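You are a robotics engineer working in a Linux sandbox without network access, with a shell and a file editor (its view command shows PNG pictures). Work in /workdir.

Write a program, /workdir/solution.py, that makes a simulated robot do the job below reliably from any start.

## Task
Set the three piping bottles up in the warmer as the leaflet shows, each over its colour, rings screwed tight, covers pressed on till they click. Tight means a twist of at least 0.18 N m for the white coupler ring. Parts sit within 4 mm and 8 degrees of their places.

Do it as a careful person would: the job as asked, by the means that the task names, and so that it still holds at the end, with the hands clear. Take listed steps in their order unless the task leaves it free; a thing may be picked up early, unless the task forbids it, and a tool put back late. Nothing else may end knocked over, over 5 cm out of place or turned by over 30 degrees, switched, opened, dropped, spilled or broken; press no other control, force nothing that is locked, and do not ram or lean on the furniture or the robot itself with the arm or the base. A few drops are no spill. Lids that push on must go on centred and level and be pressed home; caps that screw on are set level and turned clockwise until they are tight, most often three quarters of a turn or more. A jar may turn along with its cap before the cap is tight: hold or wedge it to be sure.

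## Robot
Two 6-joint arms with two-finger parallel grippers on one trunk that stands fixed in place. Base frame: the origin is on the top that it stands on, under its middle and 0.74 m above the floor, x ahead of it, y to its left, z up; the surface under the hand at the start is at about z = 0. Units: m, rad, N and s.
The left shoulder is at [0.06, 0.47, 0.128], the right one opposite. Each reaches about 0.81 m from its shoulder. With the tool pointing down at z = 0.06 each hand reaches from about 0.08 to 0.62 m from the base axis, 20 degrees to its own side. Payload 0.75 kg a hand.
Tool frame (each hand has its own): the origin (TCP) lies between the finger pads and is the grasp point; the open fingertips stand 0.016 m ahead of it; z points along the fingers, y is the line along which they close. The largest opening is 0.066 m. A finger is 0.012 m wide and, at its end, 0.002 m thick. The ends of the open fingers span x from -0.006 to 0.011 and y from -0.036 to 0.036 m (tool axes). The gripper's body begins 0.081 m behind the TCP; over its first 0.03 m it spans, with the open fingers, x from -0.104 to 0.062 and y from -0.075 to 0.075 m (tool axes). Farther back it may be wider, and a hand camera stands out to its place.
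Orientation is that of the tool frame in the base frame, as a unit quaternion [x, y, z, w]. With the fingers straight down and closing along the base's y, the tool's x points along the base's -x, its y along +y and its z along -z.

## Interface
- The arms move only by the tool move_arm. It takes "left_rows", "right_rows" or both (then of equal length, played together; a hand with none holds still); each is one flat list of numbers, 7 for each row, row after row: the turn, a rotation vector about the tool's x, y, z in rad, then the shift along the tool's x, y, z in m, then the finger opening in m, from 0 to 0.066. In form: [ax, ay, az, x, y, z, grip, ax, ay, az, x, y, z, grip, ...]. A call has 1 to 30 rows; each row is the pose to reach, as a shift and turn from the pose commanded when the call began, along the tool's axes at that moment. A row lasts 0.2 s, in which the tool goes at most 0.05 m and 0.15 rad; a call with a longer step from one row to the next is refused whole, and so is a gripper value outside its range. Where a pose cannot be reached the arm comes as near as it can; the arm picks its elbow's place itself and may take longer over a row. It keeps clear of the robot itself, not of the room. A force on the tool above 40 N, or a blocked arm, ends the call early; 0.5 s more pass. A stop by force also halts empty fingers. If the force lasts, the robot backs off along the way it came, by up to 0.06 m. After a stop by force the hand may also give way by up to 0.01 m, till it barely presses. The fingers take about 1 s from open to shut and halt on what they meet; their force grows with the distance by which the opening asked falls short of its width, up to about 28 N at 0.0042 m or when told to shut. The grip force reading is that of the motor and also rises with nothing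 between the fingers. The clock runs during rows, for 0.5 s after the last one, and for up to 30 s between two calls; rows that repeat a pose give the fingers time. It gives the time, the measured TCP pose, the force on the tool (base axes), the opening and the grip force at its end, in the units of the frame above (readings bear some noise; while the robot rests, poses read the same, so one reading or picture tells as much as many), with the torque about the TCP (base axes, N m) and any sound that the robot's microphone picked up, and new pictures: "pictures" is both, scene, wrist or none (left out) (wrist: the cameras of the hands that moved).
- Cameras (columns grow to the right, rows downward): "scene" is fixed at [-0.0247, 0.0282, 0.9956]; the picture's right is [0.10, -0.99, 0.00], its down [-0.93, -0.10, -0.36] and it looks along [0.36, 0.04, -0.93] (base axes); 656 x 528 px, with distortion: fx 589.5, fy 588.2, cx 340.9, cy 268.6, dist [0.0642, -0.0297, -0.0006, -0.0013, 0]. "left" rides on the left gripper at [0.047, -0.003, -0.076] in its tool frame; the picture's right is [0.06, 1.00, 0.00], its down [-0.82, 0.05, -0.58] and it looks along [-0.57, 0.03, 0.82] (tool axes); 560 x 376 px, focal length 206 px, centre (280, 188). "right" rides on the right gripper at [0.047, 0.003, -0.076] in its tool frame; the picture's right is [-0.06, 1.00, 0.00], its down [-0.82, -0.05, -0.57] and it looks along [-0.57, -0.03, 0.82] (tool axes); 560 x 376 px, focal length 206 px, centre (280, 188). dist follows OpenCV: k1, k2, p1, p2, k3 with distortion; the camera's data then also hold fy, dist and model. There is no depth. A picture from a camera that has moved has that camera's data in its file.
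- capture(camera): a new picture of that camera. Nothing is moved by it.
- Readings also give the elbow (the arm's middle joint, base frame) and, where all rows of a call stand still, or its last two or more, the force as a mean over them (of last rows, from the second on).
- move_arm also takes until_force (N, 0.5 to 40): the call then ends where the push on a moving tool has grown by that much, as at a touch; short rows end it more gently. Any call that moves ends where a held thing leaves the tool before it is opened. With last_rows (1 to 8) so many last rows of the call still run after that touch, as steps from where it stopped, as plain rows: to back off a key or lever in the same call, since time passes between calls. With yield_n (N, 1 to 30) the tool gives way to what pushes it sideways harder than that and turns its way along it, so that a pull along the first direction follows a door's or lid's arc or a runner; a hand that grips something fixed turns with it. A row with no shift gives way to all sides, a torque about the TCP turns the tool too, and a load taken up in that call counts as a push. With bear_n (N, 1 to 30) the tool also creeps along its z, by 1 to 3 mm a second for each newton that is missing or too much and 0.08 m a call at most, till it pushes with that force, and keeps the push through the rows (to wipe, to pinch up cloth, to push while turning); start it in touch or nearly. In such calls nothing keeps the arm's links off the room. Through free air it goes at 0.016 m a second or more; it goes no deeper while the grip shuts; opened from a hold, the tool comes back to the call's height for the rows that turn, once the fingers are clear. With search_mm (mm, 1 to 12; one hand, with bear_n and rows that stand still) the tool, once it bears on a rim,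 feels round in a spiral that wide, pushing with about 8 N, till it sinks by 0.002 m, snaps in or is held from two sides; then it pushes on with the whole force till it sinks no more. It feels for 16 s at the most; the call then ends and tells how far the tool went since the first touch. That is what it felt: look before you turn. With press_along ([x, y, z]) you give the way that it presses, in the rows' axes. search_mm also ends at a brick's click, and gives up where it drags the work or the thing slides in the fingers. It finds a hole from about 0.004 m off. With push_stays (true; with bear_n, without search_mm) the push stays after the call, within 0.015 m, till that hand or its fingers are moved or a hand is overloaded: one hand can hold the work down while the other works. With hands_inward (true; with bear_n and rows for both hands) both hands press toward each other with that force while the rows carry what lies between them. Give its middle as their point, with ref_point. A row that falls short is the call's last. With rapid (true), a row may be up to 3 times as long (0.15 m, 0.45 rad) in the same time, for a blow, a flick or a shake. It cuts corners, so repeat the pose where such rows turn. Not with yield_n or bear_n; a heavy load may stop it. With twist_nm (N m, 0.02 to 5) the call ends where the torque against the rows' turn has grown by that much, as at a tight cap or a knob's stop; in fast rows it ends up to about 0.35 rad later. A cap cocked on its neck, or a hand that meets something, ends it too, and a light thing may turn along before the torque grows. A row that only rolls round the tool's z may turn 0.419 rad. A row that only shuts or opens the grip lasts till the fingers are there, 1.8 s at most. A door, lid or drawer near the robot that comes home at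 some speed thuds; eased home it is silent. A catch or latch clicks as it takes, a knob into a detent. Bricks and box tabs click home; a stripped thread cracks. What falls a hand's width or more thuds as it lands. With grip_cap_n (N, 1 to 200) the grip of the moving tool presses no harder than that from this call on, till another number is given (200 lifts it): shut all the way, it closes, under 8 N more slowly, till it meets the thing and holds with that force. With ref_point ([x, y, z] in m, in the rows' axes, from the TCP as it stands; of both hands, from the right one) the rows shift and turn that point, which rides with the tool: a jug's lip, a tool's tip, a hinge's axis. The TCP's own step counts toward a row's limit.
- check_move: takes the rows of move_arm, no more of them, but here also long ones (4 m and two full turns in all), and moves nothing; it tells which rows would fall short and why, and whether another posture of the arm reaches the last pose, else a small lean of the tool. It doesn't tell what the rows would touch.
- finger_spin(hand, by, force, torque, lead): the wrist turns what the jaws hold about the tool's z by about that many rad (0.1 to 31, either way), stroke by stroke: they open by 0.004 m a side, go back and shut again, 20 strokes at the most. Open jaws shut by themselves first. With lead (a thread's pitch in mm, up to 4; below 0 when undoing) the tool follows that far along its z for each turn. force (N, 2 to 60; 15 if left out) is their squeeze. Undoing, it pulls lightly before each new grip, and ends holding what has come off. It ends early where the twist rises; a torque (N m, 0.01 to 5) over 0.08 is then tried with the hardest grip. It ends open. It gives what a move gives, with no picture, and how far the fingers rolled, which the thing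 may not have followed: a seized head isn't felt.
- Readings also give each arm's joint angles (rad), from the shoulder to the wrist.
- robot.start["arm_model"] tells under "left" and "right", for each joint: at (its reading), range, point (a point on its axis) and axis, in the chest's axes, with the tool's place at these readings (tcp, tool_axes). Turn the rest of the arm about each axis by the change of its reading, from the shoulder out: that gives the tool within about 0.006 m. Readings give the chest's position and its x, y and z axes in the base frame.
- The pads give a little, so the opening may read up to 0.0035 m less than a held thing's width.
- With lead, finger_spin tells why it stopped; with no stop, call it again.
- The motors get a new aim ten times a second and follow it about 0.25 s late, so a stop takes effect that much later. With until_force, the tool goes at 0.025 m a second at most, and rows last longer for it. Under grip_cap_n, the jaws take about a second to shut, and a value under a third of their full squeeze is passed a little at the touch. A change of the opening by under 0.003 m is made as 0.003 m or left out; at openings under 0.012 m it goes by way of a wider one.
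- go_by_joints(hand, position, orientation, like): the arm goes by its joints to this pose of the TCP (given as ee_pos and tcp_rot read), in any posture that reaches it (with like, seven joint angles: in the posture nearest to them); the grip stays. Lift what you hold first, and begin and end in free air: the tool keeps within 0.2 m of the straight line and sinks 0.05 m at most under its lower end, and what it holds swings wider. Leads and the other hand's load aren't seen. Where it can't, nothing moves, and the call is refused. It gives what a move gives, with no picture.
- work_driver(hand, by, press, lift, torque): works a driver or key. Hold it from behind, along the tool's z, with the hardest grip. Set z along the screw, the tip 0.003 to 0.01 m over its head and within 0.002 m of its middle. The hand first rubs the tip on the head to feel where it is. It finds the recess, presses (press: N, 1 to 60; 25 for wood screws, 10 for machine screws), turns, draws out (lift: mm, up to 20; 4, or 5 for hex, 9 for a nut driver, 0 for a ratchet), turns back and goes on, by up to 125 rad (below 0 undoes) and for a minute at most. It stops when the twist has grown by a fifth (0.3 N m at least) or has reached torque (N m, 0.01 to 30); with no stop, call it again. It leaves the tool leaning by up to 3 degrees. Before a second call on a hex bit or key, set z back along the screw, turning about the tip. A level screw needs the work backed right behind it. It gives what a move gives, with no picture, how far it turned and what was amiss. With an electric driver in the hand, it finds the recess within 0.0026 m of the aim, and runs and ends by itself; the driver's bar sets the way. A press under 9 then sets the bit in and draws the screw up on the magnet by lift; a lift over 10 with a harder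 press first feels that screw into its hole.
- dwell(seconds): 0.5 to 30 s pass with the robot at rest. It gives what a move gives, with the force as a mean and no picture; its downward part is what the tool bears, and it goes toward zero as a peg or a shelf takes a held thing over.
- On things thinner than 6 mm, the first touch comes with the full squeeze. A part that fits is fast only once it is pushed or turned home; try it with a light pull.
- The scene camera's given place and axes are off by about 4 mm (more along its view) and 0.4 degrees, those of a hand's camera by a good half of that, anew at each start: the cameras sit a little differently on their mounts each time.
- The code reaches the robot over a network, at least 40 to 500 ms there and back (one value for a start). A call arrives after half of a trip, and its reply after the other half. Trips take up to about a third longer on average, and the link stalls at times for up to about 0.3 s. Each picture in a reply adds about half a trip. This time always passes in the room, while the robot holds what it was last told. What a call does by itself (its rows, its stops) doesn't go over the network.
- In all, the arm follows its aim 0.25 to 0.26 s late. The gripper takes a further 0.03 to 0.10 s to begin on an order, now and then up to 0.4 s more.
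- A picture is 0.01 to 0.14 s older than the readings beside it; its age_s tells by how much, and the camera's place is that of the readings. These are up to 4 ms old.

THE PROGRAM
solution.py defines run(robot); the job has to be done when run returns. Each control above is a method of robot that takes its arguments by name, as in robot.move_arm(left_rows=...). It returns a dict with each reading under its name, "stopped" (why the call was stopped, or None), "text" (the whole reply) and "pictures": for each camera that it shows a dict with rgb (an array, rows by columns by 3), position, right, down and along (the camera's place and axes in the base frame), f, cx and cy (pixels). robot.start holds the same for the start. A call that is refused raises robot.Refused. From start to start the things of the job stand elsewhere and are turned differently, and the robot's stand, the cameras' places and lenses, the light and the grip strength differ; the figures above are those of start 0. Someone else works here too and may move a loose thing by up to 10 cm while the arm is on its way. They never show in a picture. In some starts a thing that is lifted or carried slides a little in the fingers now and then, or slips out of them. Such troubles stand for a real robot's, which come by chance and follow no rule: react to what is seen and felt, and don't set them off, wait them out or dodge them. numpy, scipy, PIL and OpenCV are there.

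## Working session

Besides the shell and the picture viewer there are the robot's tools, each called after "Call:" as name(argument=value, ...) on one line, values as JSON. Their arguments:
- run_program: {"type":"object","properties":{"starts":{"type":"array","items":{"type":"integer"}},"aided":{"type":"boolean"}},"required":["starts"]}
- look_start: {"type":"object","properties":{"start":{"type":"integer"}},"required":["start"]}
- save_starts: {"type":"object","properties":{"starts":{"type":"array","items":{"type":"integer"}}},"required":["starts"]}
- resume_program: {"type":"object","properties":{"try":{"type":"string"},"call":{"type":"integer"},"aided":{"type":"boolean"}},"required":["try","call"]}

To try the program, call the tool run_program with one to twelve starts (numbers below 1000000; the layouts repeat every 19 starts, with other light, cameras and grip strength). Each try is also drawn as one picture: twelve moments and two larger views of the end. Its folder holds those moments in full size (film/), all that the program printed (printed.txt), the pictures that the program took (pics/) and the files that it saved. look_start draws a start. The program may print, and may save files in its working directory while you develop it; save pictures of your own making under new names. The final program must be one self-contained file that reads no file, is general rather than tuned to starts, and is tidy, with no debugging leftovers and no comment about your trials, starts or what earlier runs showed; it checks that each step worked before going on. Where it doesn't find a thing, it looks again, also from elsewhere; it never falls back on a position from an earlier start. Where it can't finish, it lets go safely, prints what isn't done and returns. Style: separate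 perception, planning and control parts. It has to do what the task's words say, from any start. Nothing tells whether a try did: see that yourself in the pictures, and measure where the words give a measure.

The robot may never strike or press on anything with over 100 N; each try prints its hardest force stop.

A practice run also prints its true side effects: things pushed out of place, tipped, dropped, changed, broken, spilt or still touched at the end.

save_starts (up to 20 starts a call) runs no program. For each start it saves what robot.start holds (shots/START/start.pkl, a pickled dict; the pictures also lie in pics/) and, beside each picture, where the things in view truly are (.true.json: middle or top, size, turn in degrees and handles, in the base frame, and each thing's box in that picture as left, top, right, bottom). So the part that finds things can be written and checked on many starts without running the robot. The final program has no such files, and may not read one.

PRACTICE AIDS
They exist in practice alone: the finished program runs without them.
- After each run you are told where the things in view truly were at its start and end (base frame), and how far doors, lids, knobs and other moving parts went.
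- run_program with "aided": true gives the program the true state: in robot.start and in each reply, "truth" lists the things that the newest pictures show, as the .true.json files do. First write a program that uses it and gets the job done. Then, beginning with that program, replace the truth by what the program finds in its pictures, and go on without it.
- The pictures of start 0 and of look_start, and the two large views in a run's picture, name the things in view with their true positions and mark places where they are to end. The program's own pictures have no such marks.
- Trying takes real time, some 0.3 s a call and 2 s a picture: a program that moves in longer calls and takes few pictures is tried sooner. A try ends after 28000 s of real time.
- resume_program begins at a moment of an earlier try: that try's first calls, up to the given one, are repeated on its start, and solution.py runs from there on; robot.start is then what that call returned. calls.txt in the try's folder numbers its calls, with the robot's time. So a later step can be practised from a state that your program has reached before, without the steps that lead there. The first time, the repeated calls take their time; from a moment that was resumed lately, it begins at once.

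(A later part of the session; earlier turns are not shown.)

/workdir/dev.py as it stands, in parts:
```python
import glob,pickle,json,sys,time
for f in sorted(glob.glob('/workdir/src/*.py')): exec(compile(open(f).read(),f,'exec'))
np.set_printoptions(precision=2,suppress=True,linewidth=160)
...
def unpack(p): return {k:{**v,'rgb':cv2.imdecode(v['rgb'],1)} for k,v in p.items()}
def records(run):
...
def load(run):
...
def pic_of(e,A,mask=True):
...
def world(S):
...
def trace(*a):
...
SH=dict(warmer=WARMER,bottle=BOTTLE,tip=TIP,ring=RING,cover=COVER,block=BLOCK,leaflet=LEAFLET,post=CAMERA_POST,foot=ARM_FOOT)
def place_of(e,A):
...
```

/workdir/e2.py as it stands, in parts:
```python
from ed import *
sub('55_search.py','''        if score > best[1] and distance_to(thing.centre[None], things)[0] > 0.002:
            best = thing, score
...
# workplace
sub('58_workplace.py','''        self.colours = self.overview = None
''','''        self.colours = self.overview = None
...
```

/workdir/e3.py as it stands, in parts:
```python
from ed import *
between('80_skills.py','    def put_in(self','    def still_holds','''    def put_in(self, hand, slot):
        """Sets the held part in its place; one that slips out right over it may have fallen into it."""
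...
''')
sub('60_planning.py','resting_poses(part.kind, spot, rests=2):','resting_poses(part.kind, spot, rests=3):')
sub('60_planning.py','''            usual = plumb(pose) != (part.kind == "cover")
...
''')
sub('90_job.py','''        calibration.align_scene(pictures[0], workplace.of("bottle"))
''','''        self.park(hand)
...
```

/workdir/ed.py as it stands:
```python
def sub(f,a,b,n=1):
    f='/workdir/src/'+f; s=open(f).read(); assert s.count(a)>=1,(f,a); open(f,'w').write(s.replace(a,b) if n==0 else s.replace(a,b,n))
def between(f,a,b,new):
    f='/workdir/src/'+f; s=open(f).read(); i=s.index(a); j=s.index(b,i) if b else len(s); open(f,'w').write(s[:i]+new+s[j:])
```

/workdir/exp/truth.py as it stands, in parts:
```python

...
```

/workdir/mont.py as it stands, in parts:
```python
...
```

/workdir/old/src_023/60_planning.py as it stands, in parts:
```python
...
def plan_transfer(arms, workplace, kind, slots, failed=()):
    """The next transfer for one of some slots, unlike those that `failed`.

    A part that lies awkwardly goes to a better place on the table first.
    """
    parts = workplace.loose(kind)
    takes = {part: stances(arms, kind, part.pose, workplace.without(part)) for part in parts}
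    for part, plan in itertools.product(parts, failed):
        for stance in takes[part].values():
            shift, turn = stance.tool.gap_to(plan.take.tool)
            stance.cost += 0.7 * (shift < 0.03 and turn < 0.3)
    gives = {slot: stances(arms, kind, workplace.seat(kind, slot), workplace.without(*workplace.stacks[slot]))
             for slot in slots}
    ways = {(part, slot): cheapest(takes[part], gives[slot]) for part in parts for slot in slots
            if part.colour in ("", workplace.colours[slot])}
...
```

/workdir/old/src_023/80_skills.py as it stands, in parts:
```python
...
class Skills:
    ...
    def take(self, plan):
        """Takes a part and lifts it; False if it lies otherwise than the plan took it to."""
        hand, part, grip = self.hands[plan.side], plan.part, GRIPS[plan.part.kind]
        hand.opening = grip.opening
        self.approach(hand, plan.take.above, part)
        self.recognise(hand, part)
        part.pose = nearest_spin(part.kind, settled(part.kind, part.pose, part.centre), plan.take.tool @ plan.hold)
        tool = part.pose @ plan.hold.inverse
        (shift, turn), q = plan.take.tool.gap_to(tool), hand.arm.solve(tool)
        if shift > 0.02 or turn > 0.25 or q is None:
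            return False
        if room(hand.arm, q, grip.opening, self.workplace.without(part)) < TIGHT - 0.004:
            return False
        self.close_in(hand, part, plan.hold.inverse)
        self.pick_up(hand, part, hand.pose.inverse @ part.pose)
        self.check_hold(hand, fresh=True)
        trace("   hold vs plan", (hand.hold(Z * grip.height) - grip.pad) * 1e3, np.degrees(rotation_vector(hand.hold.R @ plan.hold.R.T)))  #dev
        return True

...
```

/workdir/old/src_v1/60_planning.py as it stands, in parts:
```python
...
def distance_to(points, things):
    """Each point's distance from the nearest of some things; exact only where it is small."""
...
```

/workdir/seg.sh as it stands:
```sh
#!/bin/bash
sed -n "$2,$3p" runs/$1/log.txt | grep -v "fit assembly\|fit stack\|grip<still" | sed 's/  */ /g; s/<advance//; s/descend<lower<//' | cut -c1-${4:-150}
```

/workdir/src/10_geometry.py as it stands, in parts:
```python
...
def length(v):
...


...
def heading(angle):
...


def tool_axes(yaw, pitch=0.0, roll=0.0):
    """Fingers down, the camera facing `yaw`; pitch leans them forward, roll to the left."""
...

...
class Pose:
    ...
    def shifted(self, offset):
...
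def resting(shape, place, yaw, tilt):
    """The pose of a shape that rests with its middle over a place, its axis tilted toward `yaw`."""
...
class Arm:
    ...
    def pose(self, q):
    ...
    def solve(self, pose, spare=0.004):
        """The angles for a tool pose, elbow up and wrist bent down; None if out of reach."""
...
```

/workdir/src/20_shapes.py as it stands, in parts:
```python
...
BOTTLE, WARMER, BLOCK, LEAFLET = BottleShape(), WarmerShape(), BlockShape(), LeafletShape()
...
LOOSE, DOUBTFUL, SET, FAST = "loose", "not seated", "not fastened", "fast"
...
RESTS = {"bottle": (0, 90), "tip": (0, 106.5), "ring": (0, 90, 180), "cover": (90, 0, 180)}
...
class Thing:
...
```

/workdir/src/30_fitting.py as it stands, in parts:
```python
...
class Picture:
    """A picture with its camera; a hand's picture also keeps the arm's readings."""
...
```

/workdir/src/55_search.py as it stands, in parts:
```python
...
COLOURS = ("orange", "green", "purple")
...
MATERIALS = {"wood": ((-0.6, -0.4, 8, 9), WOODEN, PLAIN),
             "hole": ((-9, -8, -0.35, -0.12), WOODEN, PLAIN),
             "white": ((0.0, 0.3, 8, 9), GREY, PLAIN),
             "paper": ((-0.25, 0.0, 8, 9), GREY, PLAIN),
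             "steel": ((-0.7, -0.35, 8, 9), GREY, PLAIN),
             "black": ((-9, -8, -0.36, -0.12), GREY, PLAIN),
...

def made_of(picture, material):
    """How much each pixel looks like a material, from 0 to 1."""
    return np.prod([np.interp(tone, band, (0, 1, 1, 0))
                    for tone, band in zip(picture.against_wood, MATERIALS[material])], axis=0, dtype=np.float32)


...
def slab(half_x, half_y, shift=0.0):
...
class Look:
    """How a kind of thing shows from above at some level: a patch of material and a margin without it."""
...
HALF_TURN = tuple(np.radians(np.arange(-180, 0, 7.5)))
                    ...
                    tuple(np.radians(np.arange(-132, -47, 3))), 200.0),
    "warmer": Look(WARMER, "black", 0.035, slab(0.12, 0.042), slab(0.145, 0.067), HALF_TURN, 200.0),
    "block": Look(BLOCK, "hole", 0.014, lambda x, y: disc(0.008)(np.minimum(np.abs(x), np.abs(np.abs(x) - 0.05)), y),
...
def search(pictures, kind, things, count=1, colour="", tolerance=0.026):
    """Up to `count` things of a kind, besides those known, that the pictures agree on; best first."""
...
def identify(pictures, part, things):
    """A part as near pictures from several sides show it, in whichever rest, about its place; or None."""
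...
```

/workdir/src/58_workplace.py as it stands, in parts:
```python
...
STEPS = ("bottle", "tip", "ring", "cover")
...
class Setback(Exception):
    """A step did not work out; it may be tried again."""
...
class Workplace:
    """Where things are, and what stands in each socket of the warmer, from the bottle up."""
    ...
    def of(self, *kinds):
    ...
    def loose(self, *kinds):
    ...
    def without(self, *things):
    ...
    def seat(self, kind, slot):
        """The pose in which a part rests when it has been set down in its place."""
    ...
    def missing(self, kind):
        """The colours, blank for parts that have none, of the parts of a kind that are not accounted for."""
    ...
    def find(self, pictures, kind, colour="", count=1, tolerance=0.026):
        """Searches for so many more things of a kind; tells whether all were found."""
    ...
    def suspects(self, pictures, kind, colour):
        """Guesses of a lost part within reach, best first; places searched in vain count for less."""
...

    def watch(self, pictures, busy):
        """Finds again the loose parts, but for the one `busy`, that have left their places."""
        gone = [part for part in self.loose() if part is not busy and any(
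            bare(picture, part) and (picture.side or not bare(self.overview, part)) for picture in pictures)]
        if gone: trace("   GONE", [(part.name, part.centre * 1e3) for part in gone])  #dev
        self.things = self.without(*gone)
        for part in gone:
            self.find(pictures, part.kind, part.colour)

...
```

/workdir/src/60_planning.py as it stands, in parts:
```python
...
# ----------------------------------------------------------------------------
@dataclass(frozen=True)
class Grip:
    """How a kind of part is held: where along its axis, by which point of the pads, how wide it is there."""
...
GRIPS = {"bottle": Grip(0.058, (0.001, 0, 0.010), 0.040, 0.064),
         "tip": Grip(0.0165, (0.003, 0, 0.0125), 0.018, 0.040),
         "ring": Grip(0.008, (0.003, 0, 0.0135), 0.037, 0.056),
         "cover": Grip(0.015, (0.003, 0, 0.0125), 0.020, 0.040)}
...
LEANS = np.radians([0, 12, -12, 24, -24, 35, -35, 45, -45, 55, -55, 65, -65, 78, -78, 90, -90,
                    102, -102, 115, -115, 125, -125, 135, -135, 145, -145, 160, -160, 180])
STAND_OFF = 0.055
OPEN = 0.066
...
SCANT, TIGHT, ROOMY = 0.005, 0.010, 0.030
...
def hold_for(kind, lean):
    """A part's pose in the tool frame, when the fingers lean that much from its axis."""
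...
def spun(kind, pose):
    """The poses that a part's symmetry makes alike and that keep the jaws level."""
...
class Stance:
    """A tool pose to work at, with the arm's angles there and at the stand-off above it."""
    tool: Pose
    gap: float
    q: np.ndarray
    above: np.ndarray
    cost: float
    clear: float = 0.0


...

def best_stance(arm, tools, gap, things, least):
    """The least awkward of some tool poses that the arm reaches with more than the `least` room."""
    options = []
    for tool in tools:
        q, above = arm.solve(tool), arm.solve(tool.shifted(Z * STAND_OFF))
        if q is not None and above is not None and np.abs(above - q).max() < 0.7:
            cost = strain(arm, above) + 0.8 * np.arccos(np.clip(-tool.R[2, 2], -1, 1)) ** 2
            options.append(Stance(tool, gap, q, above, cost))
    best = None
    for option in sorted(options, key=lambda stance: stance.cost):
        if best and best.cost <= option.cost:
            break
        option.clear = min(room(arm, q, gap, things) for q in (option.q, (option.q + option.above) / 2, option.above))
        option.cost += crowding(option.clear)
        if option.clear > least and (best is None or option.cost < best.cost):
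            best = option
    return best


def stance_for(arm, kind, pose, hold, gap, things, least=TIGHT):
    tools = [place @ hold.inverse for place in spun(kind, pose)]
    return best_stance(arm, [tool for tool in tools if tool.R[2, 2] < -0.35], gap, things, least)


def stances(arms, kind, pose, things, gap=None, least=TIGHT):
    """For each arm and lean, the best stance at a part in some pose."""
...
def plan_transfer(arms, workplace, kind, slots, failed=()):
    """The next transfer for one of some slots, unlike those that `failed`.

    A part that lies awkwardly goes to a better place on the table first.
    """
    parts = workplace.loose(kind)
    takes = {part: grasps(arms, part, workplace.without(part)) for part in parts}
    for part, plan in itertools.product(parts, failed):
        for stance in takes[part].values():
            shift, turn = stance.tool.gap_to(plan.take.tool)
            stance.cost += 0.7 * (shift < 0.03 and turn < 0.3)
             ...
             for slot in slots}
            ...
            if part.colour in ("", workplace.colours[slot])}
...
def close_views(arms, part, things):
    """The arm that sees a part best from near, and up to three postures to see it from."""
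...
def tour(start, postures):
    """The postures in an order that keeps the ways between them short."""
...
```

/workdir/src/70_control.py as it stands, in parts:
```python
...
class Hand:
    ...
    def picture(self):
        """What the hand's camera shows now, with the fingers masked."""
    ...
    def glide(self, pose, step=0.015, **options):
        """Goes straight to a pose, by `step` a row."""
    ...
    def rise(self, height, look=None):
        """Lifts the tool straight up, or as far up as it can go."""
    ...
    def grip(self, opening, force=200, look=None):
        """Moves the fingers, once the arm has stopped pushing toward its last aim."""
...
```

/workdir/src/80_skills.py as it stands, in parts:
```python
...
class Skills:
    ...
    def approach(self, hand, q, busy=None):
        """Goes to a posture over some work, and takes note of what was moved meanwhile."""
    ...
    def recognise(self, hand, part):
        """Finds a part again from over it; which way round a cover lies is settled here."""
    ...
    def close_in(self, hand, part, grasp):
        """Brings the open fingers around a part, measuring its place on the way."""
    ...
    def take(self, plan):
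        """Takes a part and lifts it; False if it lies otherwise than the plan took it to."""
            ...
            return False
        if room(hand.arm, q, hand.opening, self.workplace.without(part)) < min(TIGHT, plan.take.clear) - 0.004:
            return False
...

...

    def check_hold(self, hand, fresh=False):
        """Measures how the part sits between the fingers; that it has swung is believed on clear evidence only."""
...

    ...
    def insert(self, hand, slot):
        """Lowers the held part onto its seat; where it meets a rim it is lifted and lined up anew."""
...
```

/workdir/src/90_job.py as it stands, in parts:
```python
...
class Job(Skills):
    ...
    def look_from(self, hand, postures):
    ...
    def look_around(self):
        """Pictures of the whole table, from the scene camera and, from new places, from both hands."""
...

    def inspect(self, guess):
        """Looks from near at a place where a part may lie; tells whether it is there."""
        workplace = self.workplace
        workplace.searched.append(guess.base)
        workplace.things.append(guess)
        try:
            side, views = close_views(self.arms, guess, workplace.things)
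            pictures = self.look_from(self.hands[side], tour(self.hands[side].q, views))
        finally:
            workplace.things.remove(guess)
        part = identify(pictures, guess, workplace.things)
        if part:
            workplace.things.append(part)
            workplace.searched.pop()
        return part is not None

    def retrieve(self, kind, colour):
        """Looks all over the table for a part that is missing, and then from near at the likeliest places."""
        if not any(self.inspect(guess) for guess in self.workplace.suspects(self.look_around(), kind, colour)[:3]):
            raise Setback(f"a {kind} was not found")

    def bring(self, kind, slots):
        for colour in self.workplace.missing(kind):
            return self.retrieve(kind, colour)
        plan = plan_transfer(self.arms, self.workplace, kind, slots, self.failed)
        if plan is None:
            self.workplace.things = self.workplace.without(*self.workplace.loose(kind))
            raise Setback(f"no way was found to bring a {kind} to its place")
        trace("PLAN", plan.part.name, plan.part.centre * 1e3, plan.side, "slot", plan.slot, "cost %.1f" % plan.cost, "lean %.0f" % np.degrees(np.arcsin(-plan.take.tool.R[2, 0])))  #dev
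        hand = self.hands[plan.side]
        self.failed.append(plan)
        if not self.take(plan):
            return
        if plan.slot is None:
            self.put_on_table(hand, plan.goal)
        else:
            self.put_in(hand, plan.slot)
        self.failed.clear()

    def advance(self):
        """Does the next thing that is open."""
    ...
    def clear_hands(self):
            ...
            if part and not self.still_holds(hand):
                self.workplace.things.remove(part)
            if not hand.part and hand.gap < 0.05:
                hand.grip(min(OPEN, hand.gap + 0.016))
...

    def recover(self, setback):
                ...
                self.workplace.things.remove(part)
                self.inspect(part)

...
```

```bash
cd /workdir; cat > /tmp/e.py <<'EOF'
import sys; sys.path.insert(0,'/workdir')
from ed import *
sub('60_planning.py','''@dataclass
class Stroke:''','''def plan_drag(arms, part, things):
    """For a part that lies against something: an arm, a stance to pinch it any way round, and a shift that frees it."""
    hull, options = part.pose(part.shape.hull), []
    shift = max((heading(angle) * 0.04 for angle in np.radians(np.arange(0, 360, 15))),
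                key=lambda shift: sum(distance_to(hull + share * shift, things).min() for share in (0.2, 0.6, 1.0)))
    for yaw, pitch in itertools.product(np.radians(np.arange(0, 360, 15)), (0.0, 0.3, -0.3, 0.6, -0.6, 0.9, -0.9)):
        axes = tool_axes(yaw, pitch)
        across = (hull - part.centre) @ axes[:, 1]
        pinch = part.centre + shift * 0.08
        pinch += axes[:, 1] * ((across.max() + across.min()) / 2 - (pinch - part.centre) @ axes[:, 1])
        tool = Pose(axes, pinch - axes @ GRIPS["ring"].pad)
        for side, arm in arms.items():
            if np.ptp(across) + 0.01 < OPEN and arm.solve(tool.shifted(shift)) is not None:
                stance = best_stance(arm, [tool], np.ptp(across) + 0.01, things, SCANT)
                options += [(side, stance, shift)] if stance else []
    return min(options, key=lambda option: option[1].cost, default=None)


@dataclass
class Stroke:''')
EOF
python3 /tmp/e.py; cat > t_dr.py <<'EOF'
from dev import *
import collections
rng=np.random.default_rng(int(sys.argv[1])); C=collections.Counter(); t0=time.time(); G=grasps
while time.time()-t0<400:
    S=int(rng.integers(19)); st,A,T=world(S); W=Workplace(A); W.things=T; W.colours=COLOURS
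    kind=STEPS[int(rng.integers(4))]; lvl=STEPS.index(kind)
    for k in STEPS[:lvl]:
        W.things=[t for t in W.things if t.kind!=k]
        for slot in range(3):
            t=Thing(k,SH[k],W.seat(k,slot),W.colours[slot] if k=='bottle' else '',FAST); W.things.append(t); W.stacks[slot].append(t)
    W.things=[t for t in W.things if t.kind!=kind]
    wall=W.of(('warmer','warmer','block','leaflet')[int(rng.integers(4))])[0]
    tilt=np.radians(rng.choice(RESTS[kind][:2])); yaw=rng.uniform(0,7); d=heading(rng.uniform(0,7)); want=rng.uniform(0,.008)
    if wall.kind=='leaflet': d=heading(np.pi+rng.uniform(-.8,.8))
    for r in np.arange(0.02,.4,.001):
        part=Thing(kind,SH[kind],resting(SH[kind],wall.pose.p*(1,1,0)+d*r,yaw,tilt),'green'*(kind=='bottle'))
        if distance_to(part.pose(part.shape.hull),[wall]).min()>want: break
    if distance_to(part.pose(part.shape.hull),W.things).min()<0 or min(length((part.centre-a.shoulder)[:2]) for a in A.values())>.65: continue
    W.things.append(part); res=[]
    grasps=lambda a,p,t: stances(a,p.kind,p.pose,t)
    r0=plan_transfer(A,W,kind,[1]) is not None
    grasps=G
    r1=r0 or plan_transfer(A,W,kind,[1]) is not None
    r2=r0
    if not r0:
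        dr=plan_drag(A,part,W.without(part))
        if dr:
            part.pose=part.pose.shifted(dr[2]); r2=plan_transfer(A,W,kind,[1]) is not None
    C[kind,'all']+=1; C[kind,'plain']+=r0; C[kind,'cramped']+=r1; C[kind,'drag']+=r2; C[kind,'both']+=r1 or r2
    if not (r1 or r2): print(S,kind,wall.kind,int(np.degrees(tilt)),part.centre*1e3,dr and 'dragged')
for k in STEPS: print(k,[(n,C[k,n]) for n in ('all','plain','cramped','drag','both')])
EOF
(python3 t_dr.py 0 > /tmp/p0 2>&1 & python3 t_dr.py 1 > /tmp/p1 2>&1; wait); cat /tmp/p0 /tmp/p1
```

```text
12 ring warmer 0 [167.76 291.34   8.  ] None
7 cover warmer 90 [394.15 249.     9.8 ] None
9 cover warmer 0 [ 95.16 -13.81  13.  ] None
0 cover leaflet 90 [520.47 114.85   9.8 ] None
15 tip leaflet 106 [534.53  27.23   8.48] None
0 cover warmer 0 [507.87 154.83  13.  ] None
18 bottle warmer 90 [398.03   5.5   20.  ] None
6 ring warmer 0 [540.79 114.42   8.  ] None
11 bottle warmer 90 [387.66 137.11  20.  ] None
0 cover leaflet 90 [514.28 107.59   9.8 ] None
bottle [('all', 21), ('plain', 19), ('cramped', 19), ('drag', 19), ('both', 19)]
tip [('all', 24), ('plain', 19), ('cramped', 19), ('drag', 23), ('both', 23)]
ring [('all', 30), ('plain', 27), ('cramped', 27), ('drag', 28), ('both', 28)]
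cover [('all', 21), ('plain', 13), ('cramped', 13), ('drag', 16), ('both', 16)]
15 cover warmer 90 [501.83  27.     9.8 ] None
17 bottle warmer 90 [269.85 279.32  20.  ] None
17 bottle warmer 90 [440.3  207.18  20.  ] None
10 cover leaflet 90 [528.3  110.86   9.8 ] dragged
15 ring leaflet 90 [500.23  90.22  18.5 ] dragged
10 bottle warmer 90 [522.55  83.78  20.  ] None
18 bottle warmer 90 [259.21  59.68  20.  ] None
1 bottle warmer 90 [299.03 195.25  20.  ] None
0 ring warmer 0 [510.64 133.23   8.  ] None
bottle [('all', 29), ('plain', 23), ('cramped', 23), ('drag', 24), ('both', 24)]
tip [('all', 31), ('plain', 25), ('cramped', 25), ('drag', 31), ('both', 31)]
ring [('all', 21), ('plain', 18), ('cramped', 18), ('drag', 19), ('both', 19)]
cover [('all', 20), ('plain', 17), ('cramped', 17), ('drag', 18), ('both', 18)]
```

```bash
cd /workdir; sed -i 's/^    grasps=/    dev.grasps=/; s/^import collections/import collections, dev/; s/<400/<300/' t_dr.py; (python3 t_dr.py 0 > /tmp/p0 2>&1 & python3 t_dr.py 1 > /tmp/p1 2>&1; wait); tail -qn 4 /tmp/p0 /tmp/p1
```

```text
bottle [('all', 12), ('plain', 10), ('cramped', 11), ('drag', 11), ('both', 11)]
tip [('all', 13), ('plain', 6), ('cramped', 10), ('drag', 12), ('both', 12)]
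ring [('all', 16), ('plain', 11), ('cramped', 13), ('drag', 14), ('both', 14)]
cover [('all', 18), ('plain', 9), ('cramped', 11), ('drag', 14), ('both', 14)]
bottle [('all', 17), ('plain', 11), ('cramped', 14), ('drag', 15), ('both', 15)]
tip [('all', 22), ('plain', 13), ('cramped', 18), ('drag', 22), ('both', 22)]
ring [('all', 13), ('plain', 8), ('cramped', 12), ('drag', 13), ('both', 13)]
cover [('all', 13), ('plain', 9), ('cramped', 11), ('drag', 10), ('both', 11)]
```

```bash
cd /workdir; cat > /tmp/e.py <<'EOF'
import sys; sys.path.insert(0,'/workdir')
from ed import *
sub('60_planning.py','''    cost: float
    clear: float = 0.0
''','''    cost: float
''')
sub('60_planning.py','def best_stance(arm, tools, gap, things, least):','def best_stance(arm, tools, gap, things, least=TIGHT):')
sub('60_planning.py','option.clear','clear',0)
between('60_planning.py','def stance_for(','@dataclass\nclass Transfer','''def stance_for(arm, kind, pose, hold, gap, things):
    tools = [place @ hold.inverse for place in spun(kind, pose)]
    return best_stance(arm, [tool for tool in tools if tool.R[2, 2] < -0.35], gap, things)


def stances(arms, kind, pose, things):
    """For each arm and lean, the best stance at a part in some pose."""
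    options = {(side, lean): stance_for(arm, kind, pose, hold_for(kind, lean), GRIPS[kind].opening, things)
               for (side, arm), lean in itertools.product(arms.items(), LEANS)}
    return {key: stance for key, stance in options.items() if stance}


''')
sub('60_planning.py','grasps(arms, part, workplace.without(part))','stances(arms, kind, part.pose, workplace.without(part))')
between('60_planning.py','def plan_drag(','@dataclass\nclass Stroke','''def plan_drag(arms, part, things):
    """For a part that lies against something: an arm, a stance to pinch it any way round, a shift that frees it."""
    hull, options = part.pose(part.shape.hull), []
    if distance_to(hull, things).min() > ROOMY:
        return None
    shift = max((heading(angle) * 0.04 for angle in np.radians(np.arange(0, 360, 15))),
                key=lambda shift: sum(distance_to(hull + share * shift, things).min() for share in (0.2, 0.6, 1.0)))
    pinch = part.centre + shift * 0.08
    for yaw, pitch in itertools.product(np.radians(np.arange(0, 360, 15)), np.linspace(-0.9, 0.9, 7)):
        axes = tool_axes(yaw, pitch)
        across = (hull - pinch) @ axes[:, 1]
        tool = Pose(axes, pinch + axes @ (Y * (across.max() + across.min()) / 2 - GRIPS["ring"].pad))
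        for side, arm in arms.items():
            if np.ptp(across) + 0.01 < OPEN and arm.solve(tool.shifted(shift)) is not None:
                stance = best_stance(arm, [tool], np.ptp(across) + 0.01, things, SCANT)
                options += [(side, stance, shift)] if stance else []
    return min(options, key=lambda option: option[1].cost, default=None)


''')
sub('80_skills.py','< min(TIGHT, plan.take.clear) - 0.004','< TIGHT - 0.004')
sub('80_skills.py','''    def check_hold(''','''    def drag(self, part, side, stance, shift):
        """Pinches a part lightly and draws it along the table."""
        hand, was = self.hands[side], part.centre
        hand.opening = stance.gap
        self.approach(hand, stance.above, part)
        self.recognise(hand, part)
        if length(part.centre - was) < 0.01:
            self.close_in(hand, part, part.pose.inverse @ stance.tool.shifted(part.centre - was))
            hand.grip(0.0, 8)
            hand.glide(hand.pose.shifted(shift + Z * 0.002), step=0.008)
            part.pose = part.pose.shifted(shift)
            hand.grip(stance.gap)
            hand.rise(STAND_OFF)

    def check_hold(''')
between('90_job.py','    def inspect(','        trace("PLAN"','''    def inspect(self, guess):
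        """Looks from near at a place where a part may lie; tells whether it is there."""
        workplace = self.workplace
        workplace.searched.append(guess.base)
        workplace.things = workplace.without(guess) + [guess]
        try:
            side, views = close_views(self.arms, guess, workplace.things)
            pictures = self.look_from(self.hands[side], tour(self.hands[side].q, views))
        finally:
            workplace.things.remove(guess)
        part = identify(pictures, guess, workplace.things)
        if part:
            workplace.things.append(part)
            workplace.searched.pop()
        workplace.watch(pictures, part)
        return part is not None

    def retrieve(self, kind, colour):
        """Looks all over the table for a part that is missing, and then from near at the likeliest places."""
        pictures = self.look_around()
        self.workplace.watch(pictures)
        if not any(self.inspect(guess) for guess in self.workplace.suspects(pictures, kind, colour)[:3]):
            raise Setback(f"a {kind} was not found")

    def free(self, part):
        """Draws a part that no hand can take away from what it lies against, and looks at it anew."""
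        plan = plan_drag(self.arms, part, self.workplace.without(part))
        if plan:
            trace("PLAN drag", part.name, part.centre * 1e3, plan[0], plan[2] * 1e3)  #dev
            self.drag(part, *plan)
        self.inspect(part)
        if plan is None:
            raise Setback(f"no way was found to bring the {part.name} to its place")

    def bring(self, kind, slots):
        for colour in self.workplace.missing(kind):
            return self.retrieve(kind, colour)
        plan = plan_transfer(self.arms, self.workplace, kind, slots, self.failed)
        if plan is None:
            return self.free(self.workplace.loose(kind)[0])
''')
sub('90_job.py','''                self.workplace.things.remove(part)
                self.inspect(part)''','''                self.inspect(part)''')
sub('58_workplace.py','def watch(self, pictures, busy):','def watch(self, pictures, busy=None):')
sub('55_search.py','''def made_of(picture, material):
    """How much each pixel looks like a material, from 0 to 1."""
    return np.prod([np.interp(tone, band, (0, 1, 1, 0))
                    for tone, band in zip(picture.against_wood, MATERIALS[material])], axis=0, dtype=np.float32)
''','''def made_of(picture, materials):
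    """How much each pixel looks like a material, or like any of several, from 0 to 1."""
    return np.max([np.prod([np.interp(tone, band, (0, 1, 1, 0))
                            for tone, band in zip(picture.against_wood, MATERIALS[name])], axis=0, dtype=np.float32)
                   for name in materials.split()], axis=0)
''')
EOF
python3 /tmp/e.py; cat > t_wf.py <<'EOF'
from dev import *
import re
for f in sorted(glob.glob('runs/02[34]*/log.txt')):
    run=f.split('/')[1]; last=0; ns=[]
    for l in open(f):
        if l[0].isdigit(): last=int(l.split()[0])
        elif 'warmer off' in l or 'not found again' in l: ns.append(last)
    if not ns: continue
    R=records(run); L,A=load(run); truth=[t for t in L['start']['truth'] if 'warmer' in t['name']][0]
    for n in ns[:3]:
        i=[k for k,r in enumerate(R) if r.get('n')==n][0]
        sc=[r for r in R[i:] if 'scene' in r and 'n' not in r][0]
        pics=[pic_of(L[m],A)[0] for m in range(n-10,n+1) if L[m]['rep']['pictures'] and 'look_from' in L[m]['tag']]
        S=Picture(unpack(sc['scene'])['scene']); S.pose=Pose(S.pose.R,L[n]['job']['scene']); pics=[S]+pics
        W=place_of(L[n],A); things=W.of('fixture','leaflet','post','foot'); out=''
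        for mat in ('','black orange green purple','steel orange green purple'):
            fs=search(pics,'warmer',things,3,mat,.05)
            out+=' | '+' '.join('%.0f:%s'%(length(t.centre-truth['centre'])*1e3,[float(v) for v in t.debug]) for t in fs)
        print(run,n,len(W.seated),out,flush=True)
EOF
python3 t_wf.py
```

```text
023_start114 242 7  | 3:[0.20999999344348907, 1.0, 0.0, 0.36000001430511475] | 3:[0.5299999713897705, 2.0, 0.0, 0.5600000023841858] | 3:[0.41999998688697815, 2.0, 0.0, 0.4300000071525574]
023_start115 49 1  | 7:[1.4600000381469727, 4.0, 0.0, 0.6800000071525574] | 7:[1.6799999475479126, 4.0, 0.0, 0.75] | 7:[1.2400000095367432, 4.0, 0.0, 0.6100000143051147]
023_start116 34 0  | 3:[0.6800000071525574, 2.0, 0.0, 0.7400000095367432] | 3:[0.6800000071525574, 2.0, 0.0, 0.7400000095367432] | 3:[1.0700000524520874, 4.0, 0.0, 0.6000000238418579]
023_start118 257 8  | 2:[0.4099999964237213, 2.0, 0.0, 0.4300000071525574] | 2:[0.5799999833106995, 2.0, 0.0, 0.5600000023841858] | 1:[0.7099999785423279, 2.0, 0.0, 0.5400000214576721]
023_start119 162 4  | 6:[0.25999999046325684, 2.0, 1.0, 0.36000001430511475] | 6:[0.9700000286102295, 4.0, 0.0, 0.5299999713897705] | 6:[0.9800000190734863, 4.0, 0.0, 0.44999998807907104]
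023_start120 237 5  | 4:[0.6499999761581421, 3.0, 0.0, 0.4399999976158142] | 3:[1.1399999856948853, 3.0, 0.0, 0.5600000023841858] | 3:[0.9200000166893005, 3.0, 0.0, 0.49000000953674316]
023_start121 301 8  | 4:[0.550000011920929, 2.0, 0.0, 0.5199999809265137] | 4:[0.7699999809265137, 3.0, 0.0, 0.6200000047683716] | 4:[1.0399999618530273, 3.0, 0.0, 0.6899999976158142]
024_start122 334 8  | 3:[0.4099999964237213, 2.0, 0.0, 0.4699999988079071] | 3:[0.5899999737739563, 2.0, 0.0, 0.5400000214576721] | 5:[1.0199999809265137, 4.0, 0.0, 0.5]
024_start123 137 4  | 2:[0.25999999046325684, 1.0, 0.0, 0.4099999964237213] | 2:[0.44999998807907104, 2.0, 0.0, 0.5400000214576721] | 2:[1.0, 4.0, 0.0, 0.5899999737739563]
024_start124 57 0  | 2:[1.8700000047683716, 5.0, 0.0, 0.7699999809265137] | 2:[1.7300000190734863, 5.0, 0.0, 0.7699999809265137] | 2:[1.7400000095367432, 5.0, 0.0, 0.6299999952316284]
024_start125 159 4  | 3:[0.23999999463558197, 2.0, 1.0, 0.33000001311302185] | 3:[0.8999999761581421, 3.0, 0.0, 0.550000011920929] | 5:[1.0700000524520874, 4.0, 0.0, 0.5]
024_start125 167 4  |  | 4:[0.9900000095367432, 4.0, 0.0, 0.5400000214576721] | 4:[1.0, 4.0, 0.0, 0.5]
024_start125 173 4  |  | 4:[0.8199999928474426, 4.0, 0.0, 0.550000011920929] | 4:[0.8399999737739563, 4.0, 0.0, 0.49000000953674316]
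024_start126 217 7  | 2:[0.49000000953674316, 2.0, 0.0, 0.4399999976158142] | 2:[0.8799999952316284, 3.0, 0.0, 0.5799999833106995] | 2:[1.059999942779541, 3.0, 0.0, 0.6000000238418579]
024_start127 476 9  | 10:[0.3199999928474426, 3.0, 1.0, 0.3700000047683716] | 9:[0.7799999713897705, 5.0, 0.0, 0.3700000047683716] | 8:[1.4199999570846558, 5.0, 0.0, 0.5600000023841858]
024_start128 281 8  | 3:[0.46000000834465027, 2.0, 0.0, 0.44999998807907104] | 3:[0.7200000286102295, 3.0, 0.0, 0.5600000023841858] | 3:[0.8700000047683716, 3.0, 0.0, 0.6100000143051147]
024_start129 153 5  | 3:[0.41999998688697815, 2.0, 0.0, 0.47999998927116394] | 3:[0.8899999856948853, 3.0, 0.0, 0.6600000262260437] | 3:[0.8999999761581421, 3.0, 0.0, 0.6100000143051147]
```

```bash
cd /workdir; sed -i "s/for mat in (.*):/for mat in ('black steel orange green purple',):/; s/\[float(v) for v in t.debug\]/[round(float(v),2) for v in t.debug]/" t_wf.py; python3 t_wf.py > /tmp/p0 2>&1 &
cat > t_wf2.py <<'EOF'
from dev import *
for f in sorted(glob.glob('runs/02[0134]*/log.pkl')):
    run=f.split('/')[1]; L,A=load(run); truth=[t for t in L['start']['truth'] if 'warmer' in t['name']]
    if not truth: continue
    pics=[pic_of(L[m],A)[0] for m in range(2,16) if L[m]['rep']['pictures'] and ('look_from' in L[m]['tag'] or 'look_around' in L[m]['tag'] or 'go<survey' in L[m]['tag'])][:6]
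    pics=[Picture(unpack(L['scenes'][0]['scene'])['scene'])]+pics
    W=Workplace(A); W.find(pics,'leaflet',tolerance=.05); out=''
    for mat in ('','black steel orange green purple'):
        fs=search(pics,'warmer',W.things,3,mat,.05)
        out+=' | '+' '.join('%.0f:%s'%(length(t.centre-truth[0]['centre'])*1e3,[round(float(v),2) for v in t.debug]) for t in fs)
    print(run,len(pics),out,flush=True)
EOF
timeout 500 python3 t_wf2.py; wait; cat /tmp/p0
```

```text
020_start76 7  | 6:[2.32, 5.0, 0.0, 0.76] | 4:[2.23, 5.0, 0.0, 0.75]
020_start77 7  | 2:[1.77, 4.0, 0.0, 0.72] | 2:[2.19, 5.0, 0.0, 0.86]
020_start78 7  | 7:[0.75, 2.0, 1.0, 0.78] | 7:[1.77, 4.0, 0.0, 0.77]
020_start79 7  | 5:[0.65, 2.0, 1.0, 0.75] | 5:[1.58, 4.0, 1.0, 0.86]
020_start81 7  | 5:[1.07, 4.0, 0.0, 0.77] | 5:[1.77, 4.0, 0.0, 0.76]
020_start82 7  | 6:[1.98, 4.0, 0.0, 0.84] | 6:[2.56, 5.0, 0.0, 0.9]
020_start84 7  | 5:[0.36, 1.0, 0.0, 0.51] | 7:[1.34, 4.0, 0.0, 0.65]
020_start85 7  | 2:[0.93, 3.0, 0.0, 0.68] | 2:[2.45, 5.0, 0.0, 0.83]
021_start80 7  | 5:[1.47, 4.0, 0.0, 0.77] | 5:[2.29, 4.0, 0.0, 0.87]
021_start83 7  | 8:[1.41, 4.0, 0.0, 0.72] | 8:[2.21, 4.0, 0.0, 0.88]
021_start86 7  | 5:[2.09, 5.0, 0.0, 0.78] | 5:[2.77, 6.0, 0.0, 0.88]
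021_start87 7  | 11:[1.08, 3.0, 0.0, 0.74] | 11:[1.77, 5.0, 0.0, 0.79]
021_start88 7  | 3:[1.09, 3.0, 0.0, 0.82] | 3:[1.91, 3.0, 0.0, 0.88]
021_start89 7  | 12:[1.04, 3.0, 0.0, 0.73] | 12:[1.49, 3.0, 0.0, 0.75]
021_start90 7  | 8:[0.75, 2.0, 0.0, 0.76] | 8:[1.93, 4.0, 0.0, 0.89]
021_start91 7  | 6:[0.69, 3.0, 1.0, 0.73] | 6:[1.93, 4.0, 0.0, 0.85]
021_start92 7  | 4:[0.87, 3.0, 1.0, 0.83] | 4:[1.39, 3.0, 1.0, 0.86]
021_start93 7  | 17:[1.54, 4.0, 0.0, 0.78] | 17:[2.33, 5.0, 0.0, 0.86]
021_start94 7  | 9:[0.98, 4.0, 0.0, 0.79] | 27:[1.6, 4.0, 0.0, 0.78]
023_start114 7  | 5:[2.25, 5.0, 1.0, 0.77] | 3:[2.3, 5.0, 1.0, 0.77]
023_start115 7  | 14:[1.8, 4.0, 0.0, 0.72] | 14:[2.11, 4.0, 0.0, 0.83]
023_start116 7  | 5:[0.68, 2.0, 1.0, 0.73] | 5:[1.83, 4.0, 0.0, 0.84]
023_start117 7  | 8:[0.61, 2.0, 1.0, 0.72] | 8:[1.55, 4.0, 1.0, 0.86]
023_start118 7  | 4:[1.43, 4.0, 0.0, 0.83] | 7:[2.11, 4.0, 0.0, 0.86]
023_start119 7  | 7:[0.93, 3.0, 1.0, 0.77] | 7:[1.84, 4.0, 0.0, 0.75]
023_start120 7  | 7:[2.18, 4.0, 0.0, 0.84] | 7:[2.4, 5.0, 0.0, 0.89]
023_start121 7  | 6:[1.34, 4.0, 0.0, 0.68] | 6:[2.2, 4.0, 0.0, 0.87]
024_start122 7  | 2:[0.66, 2.0, 0.0, 0.76] | 2:[1.62, 4.0, 0.0, 0.81]
024_start123 7  | 15:[0.72, 3.0, 0.0, 0.58] | 15:[2.41, 5.0, 0.0, 0.83]
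024_start124 7  | 9:[2.1, 4.0, 0.0, 0.76] | 9:[2.97, 6.0, 0.0, 0.88]
024_start125 7  | 12:[1.14, 4.0, 0.0, 0.74] | 19:[1.27, 3.0, 0.0, 0.78]
024_start126 7  | 8:[0.89, 2.0, 1.0, 0.82] | 8:[1.89, 3.0, 0.0, 0.84]
024_start127 7  | 7:[0.96, 2.0, 1.0, 0.75] | 7:[1.38, 3.0, 0.0, 0.74]
024_start128 7  | 6:[0.59, 1.0, 0.0, 0.74] | 6:[1.75, 4.0, 0.0, 0.87]
024_start129 7  | 7:[1.1, 3.0, 1.0, 0.69] | 7:[2.01, 4.0, 0.0, 0.88]
023_start114 242 7  | 3:[0.41, 1.0, 0.0, 0.56]
023_start115 49 1  | 7:[1.88, 4.0, 0.0, 0.8]
023_start116 34 0  | 3:[1.42, 3.0, 0.0, 0.84]
023_start118 257 8  | 2:[0.9, 2.0, 0.0, 0.68]
023_start119 162 4  | 6:[1.27, 4.0, 0.0, 0.57]
023_start120 237 5  | 3:[1.37, 3.0, 0.0, 0.65]
023_start121 301 8  | 4:[1.24, 3.0, 0.0, 0.78]
024_start122 334 8  | 5:[0.99, 3.0, 0.0, 0.66]
024_start123 137 4  | 2:[0.64, 2.0, 0.0, 0.66]
024_start124 57 0  | 2:[2.17, 6.0, 0.0, 0.89]
024_start125 159 4  | 3:[1.22, 3.0, 0.0, 0.57]
024_start125 167 4  | 4:[1.14, 4.0, 0.0, 0.58]
024_start125 173 4  | 4:[1.1, 4.0, 0.0, 0.57]
024_start126 217 7  | 2:[1.35, 3.0, 0.0, 0.69]
024_start127 476 9  | 10:[1.62, 5.0, 0.0, 0.56]
024_start128 281 8  | 3:[1.05, 3.0, 0.0, 0.72]
024_start129 153 5  | 3:[1.03, 3.0, 0.0, 0.75]
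```

```bash
cd /workdir; python3 - <<'EOF'
import sys; sys.path.insert(0,'/workdir')
from ed import *
sub('55_search.py','''"warmer": Look(WARMER, "black", 0.035, slab(0.12, 0.042), slab(0.145, 0.067), HALF_TURN, 200.0),''','''"warmer": Look(WARMER, "black steel orange green purple", 0.035, slab(0.12, 0.042), slab(0.145, 0.067),
                   HALF_TURN, 200.0),''')
EOF
grep -c TAKEN runs/024*/log.txt; grep -h TAKEN runs/024*/log.txt | cut -c1-120; ./seg.sh 024_start127 82 96 | cut -c1-190
```

```text
runs/024_start122/log.txt:3
runs/024_start123/log.txt:6
runs/024_start124/log.txt:1
runs/024_start125/log.txt:1
runs/024_start126/log.txt:2
runs/024_start127/log.txt:5
runs/024_start128/log.txt:3
runs/024_start129/log.txt:2
   fit held far TAKEN 0.72 n=226 [ 0.  -0.  -0.4] [ 0.8 -0.3 -0. ]
   fit held far TAKEN 0.66 n=89 [-1.5 -3.1 -0.4] [-5.7  4.1  0. ]
   fit held far TAKEN 0.65 n=123 [-0.2 -0.8  0.6] [-2.6  0.6  0. ]
   fit held far TAKEN 0.90 n=83 [0.3 0.9 1.5] [-3.6  1.  -0. ]
   fit held shifted TAKEN 0.87 n=55 [ 0.8  2.3 -6. ] [ 0. -0.  0.]
   fit held far TAKEN 0.85 n=66 [ 0.5  2.5 -5.3] [-3.8  1.   0. ]
   fit held far TAKEN 0.83 n=68 [-0.1 -0.6  1.4] [-2.5  0.7 -0. ]
   fit held far TAKEN 0.80 n=71 [-0.2  0.5 -0.8] [ 2.5 -0.7 -0. ]
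   fit held far TAKEN 0.62 n=76 [ 0.4  0.4 -0.7] [ 6.3 -2.4 -0. ]
   fit held far TAKEN 0.87 n=85 [ 0.  -0.8  1.6] [ 2.9  0.  -0. ]
   fit held far TAKEN 0.71 n=223 [ 0.2 -0.2 -2.4] [ 1.3 -0.  -0. ]
   fit held far TAKEN 0.87 n=82 [ 0.1 -0.  -1.1] [-5.4 -1.6  0. ]
   fit held shifted TAKEN 0.88 n=76 [-1.9  1.1  0.2] [ 0.  0. -0.]
   fit held far TAKEN 0.79 n=203 [ 0.2 -0.7 -0.9] [-3.2 -0.6 -0. ]
   fit held far TAKEN 0.77 n=209 [0.  0.8 2.3] [9.5 1.9 0. ]
   fit held far TAKEN 0.88 n=127 [-0.1 -0.   0.2] [-1.9  1.1  0. ]
   fit held far TAKEN 0.57 n=58 [ 0.3  2.1 -0.7] [-2.6  0.2  0. ]
   fit held shifted TAKEN 0.97 n=56 [ 1.8 -0.8  3.1] [-0.  -0.1  0. ]
   fit held far TAKEN 0.71 n=93 [-0.5  0.4  3.3] [-0.4 -1.6  0. ]
   fit held far TAKEN 0.78 n=81 [-0.3 -0.4 -0.2] [-1.4  0.4 -0. ]
   fit held far TAKEN 0.73 n=126 [ 0.1  0.2 -0.2] [-2.9  0.8 -0. ]
   fit held far TAKEN 0.67 n=124 [-0.5  1.   4.2] [-4.1  0.6 -0. ]
   fit held far TAKEN 0.79 n=123 [-0.1 -0.   0.2] [-2.1  1.2  0. ]
 at 0.024 [-1.3 0.2 0.2] [ 0.4 0.3 -0.2]
38 lower l t=151 [315.2 3.1 81.6] F [0.5, -0.3, 7.3] Tz -0.02 gap 0.0394 | bottle [309 14 60] y-78.0 t1
 fit held near 0.67 n=222 [-0. -0.3 -0.3] [ 0.1 -0. -0. ]
 at -0.0015 [ 0.3 -0.8 1.8] [ 0.2 -0.1 0.2]
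39 grip<release<put_in l t=152 [315.4 2.7 81.1] F [1.9, -3.4, -0.2] Tz -0.01 gap 0.0394 
40 grip<release<put_in l t=154 [315.1 3.2 80. ] F [-0.5, 2.1, -1.1] Tz -0.02 gap 0.0603 
41 glide<rise<withdraw l t=155 [315.2 3. 112.4] F [1.7, -2.4, -2.1] Tz -0.02 gap 0.0603 | bottle [309 13 60] y-78.0 t0
 fit snug green bottle 0.85 n=222 [ 0.9 -1.1 -0.2] [ 1. -0.3 0.2]
 fit free green bottle 0.85 n=218 [ 1. -1.1 -0.8] [ 1.4 -0.4 1.1]
42 glide<rise<withdraw l t=157 [315.2 3.3 139.9] F [0.6, 0.1, -1.9] Tz -0.01 gap 0.0603 
PLAN orange bottle [282.5 190.5 45.7] left slot 0 cost 0.1 lean 0
43 go<approach<take l t=160 [281.7 189.8 123.6] F [3.2, -5.0, 0.8] Tz -0.05 gap 0.0642 | bottle [276 198 46] y163.0 t0
 fit recognised orange bottle 0.83 n=0 [ 1.8 -0.4 -0.6] [ 0.2 0.9 -0.1]
```

```bash
cd /workdir; python3 t_h.py 024 2>&1 | tail -30; python3 t_z.py 024 2>&1 | tail
```

```text
('bottle', True) 22 mean corr 0.4 true tilt 0.5
     corr 0 0.7 n 20 true 0.4 
     corr 0.7 1.5 n 2 true 1.0 
('tip', True) 16 mean corr 0.2 true tilt 0.4
     corr 0 0.7 n 15 true 0.3 
     corr 1.5 2.5 n 1 true 1.0 [[-13, 1]]
('tip', False) 7 mean corr 0.1 true tilt 0.7
     corr 0 0.7 n 7 true 0.7 
('ring', True) 17 mean corr 0.2 true tilt 0.3
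     corr 0 0.7 n 16 true 0.2 
     corr 1.5 2.5 n 1 true 2.0 [[14, 2]]
('ring', False) 4 mean corr 0.1 true tilt 0.5
     corr 0 0.7 n 4 true 0.5 
('cover', True) 19 mean corr 0.2 true tilt 0.4
     corr 0 0.7 n 18 true 0.2 
     corr 2.5 90 n 1 true 4.0 [[-52, 4]]
('bottle', False) 2 mean corr 1.9 true tilt 1.0
     corr 0 0.7 n 1 true 1.0 
     corr 2.5 90 n 1 true 1.0 [[-42, 1]]
('cover', False) 2 mean corr 0.1 true tilt 90.0
     corr 0 0.7 n 2 true 90.0 
bottle 24 pct [-0.6 -0.2  0.5  1.3  4.6 10.2] top [(10.2, 45, (73, 8), '127'), (2.1, 0, (62, 1), '128'), (1.3, 13, (61, 1), '124'), (1.2, 0, (62, 1), '123'), (1.2, 24, (60, 1), '127'), (1.2, 0, (62, 1), '129'), (0.9, 12, (60, 1), '128')]
tip 22 pct [-2.  -1.4  0.2  2.6  3.8  5.5] top [(5.5, 42, (127, 1), '122'), (2.8, -12, (120, 0), '128'), (2.6, 41, (120, 2), '123'), (2.3, 0, (121, 0), '123'), (0.8, 0, (120, 1), '127'), (0.5, 42, (120, 3), '124'), (0.5, -12, (120, 0), '128')]
ring 21 pct [-1.7 -0.5  0.   0.7  3.5  7.6] top [(7.6, -25, None, '126'), (0.8, 45, None, '126'), (0.7, 0, None, '128'), (0.4, 35, None, '122'), (0.4, 24, None, '122'), (0.3, 0, None, '128'), (0.1, -25, None, '122')]
cover 21 pct [-1.9 -1.4 -0.1  2.3  5.7 10.3] top [(10.3, 0, (153, 179), '123'), (2.7, 25, (134, 0), '129'), (2.3, -35, (137, 0), '124'), (1.9, 35, (133, 3), '127'), (1.9, 35, (134, 0), '127'), (0.9, 35, (133, 0), '126'), (0.6, 45, (133, 1), '122')]
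```

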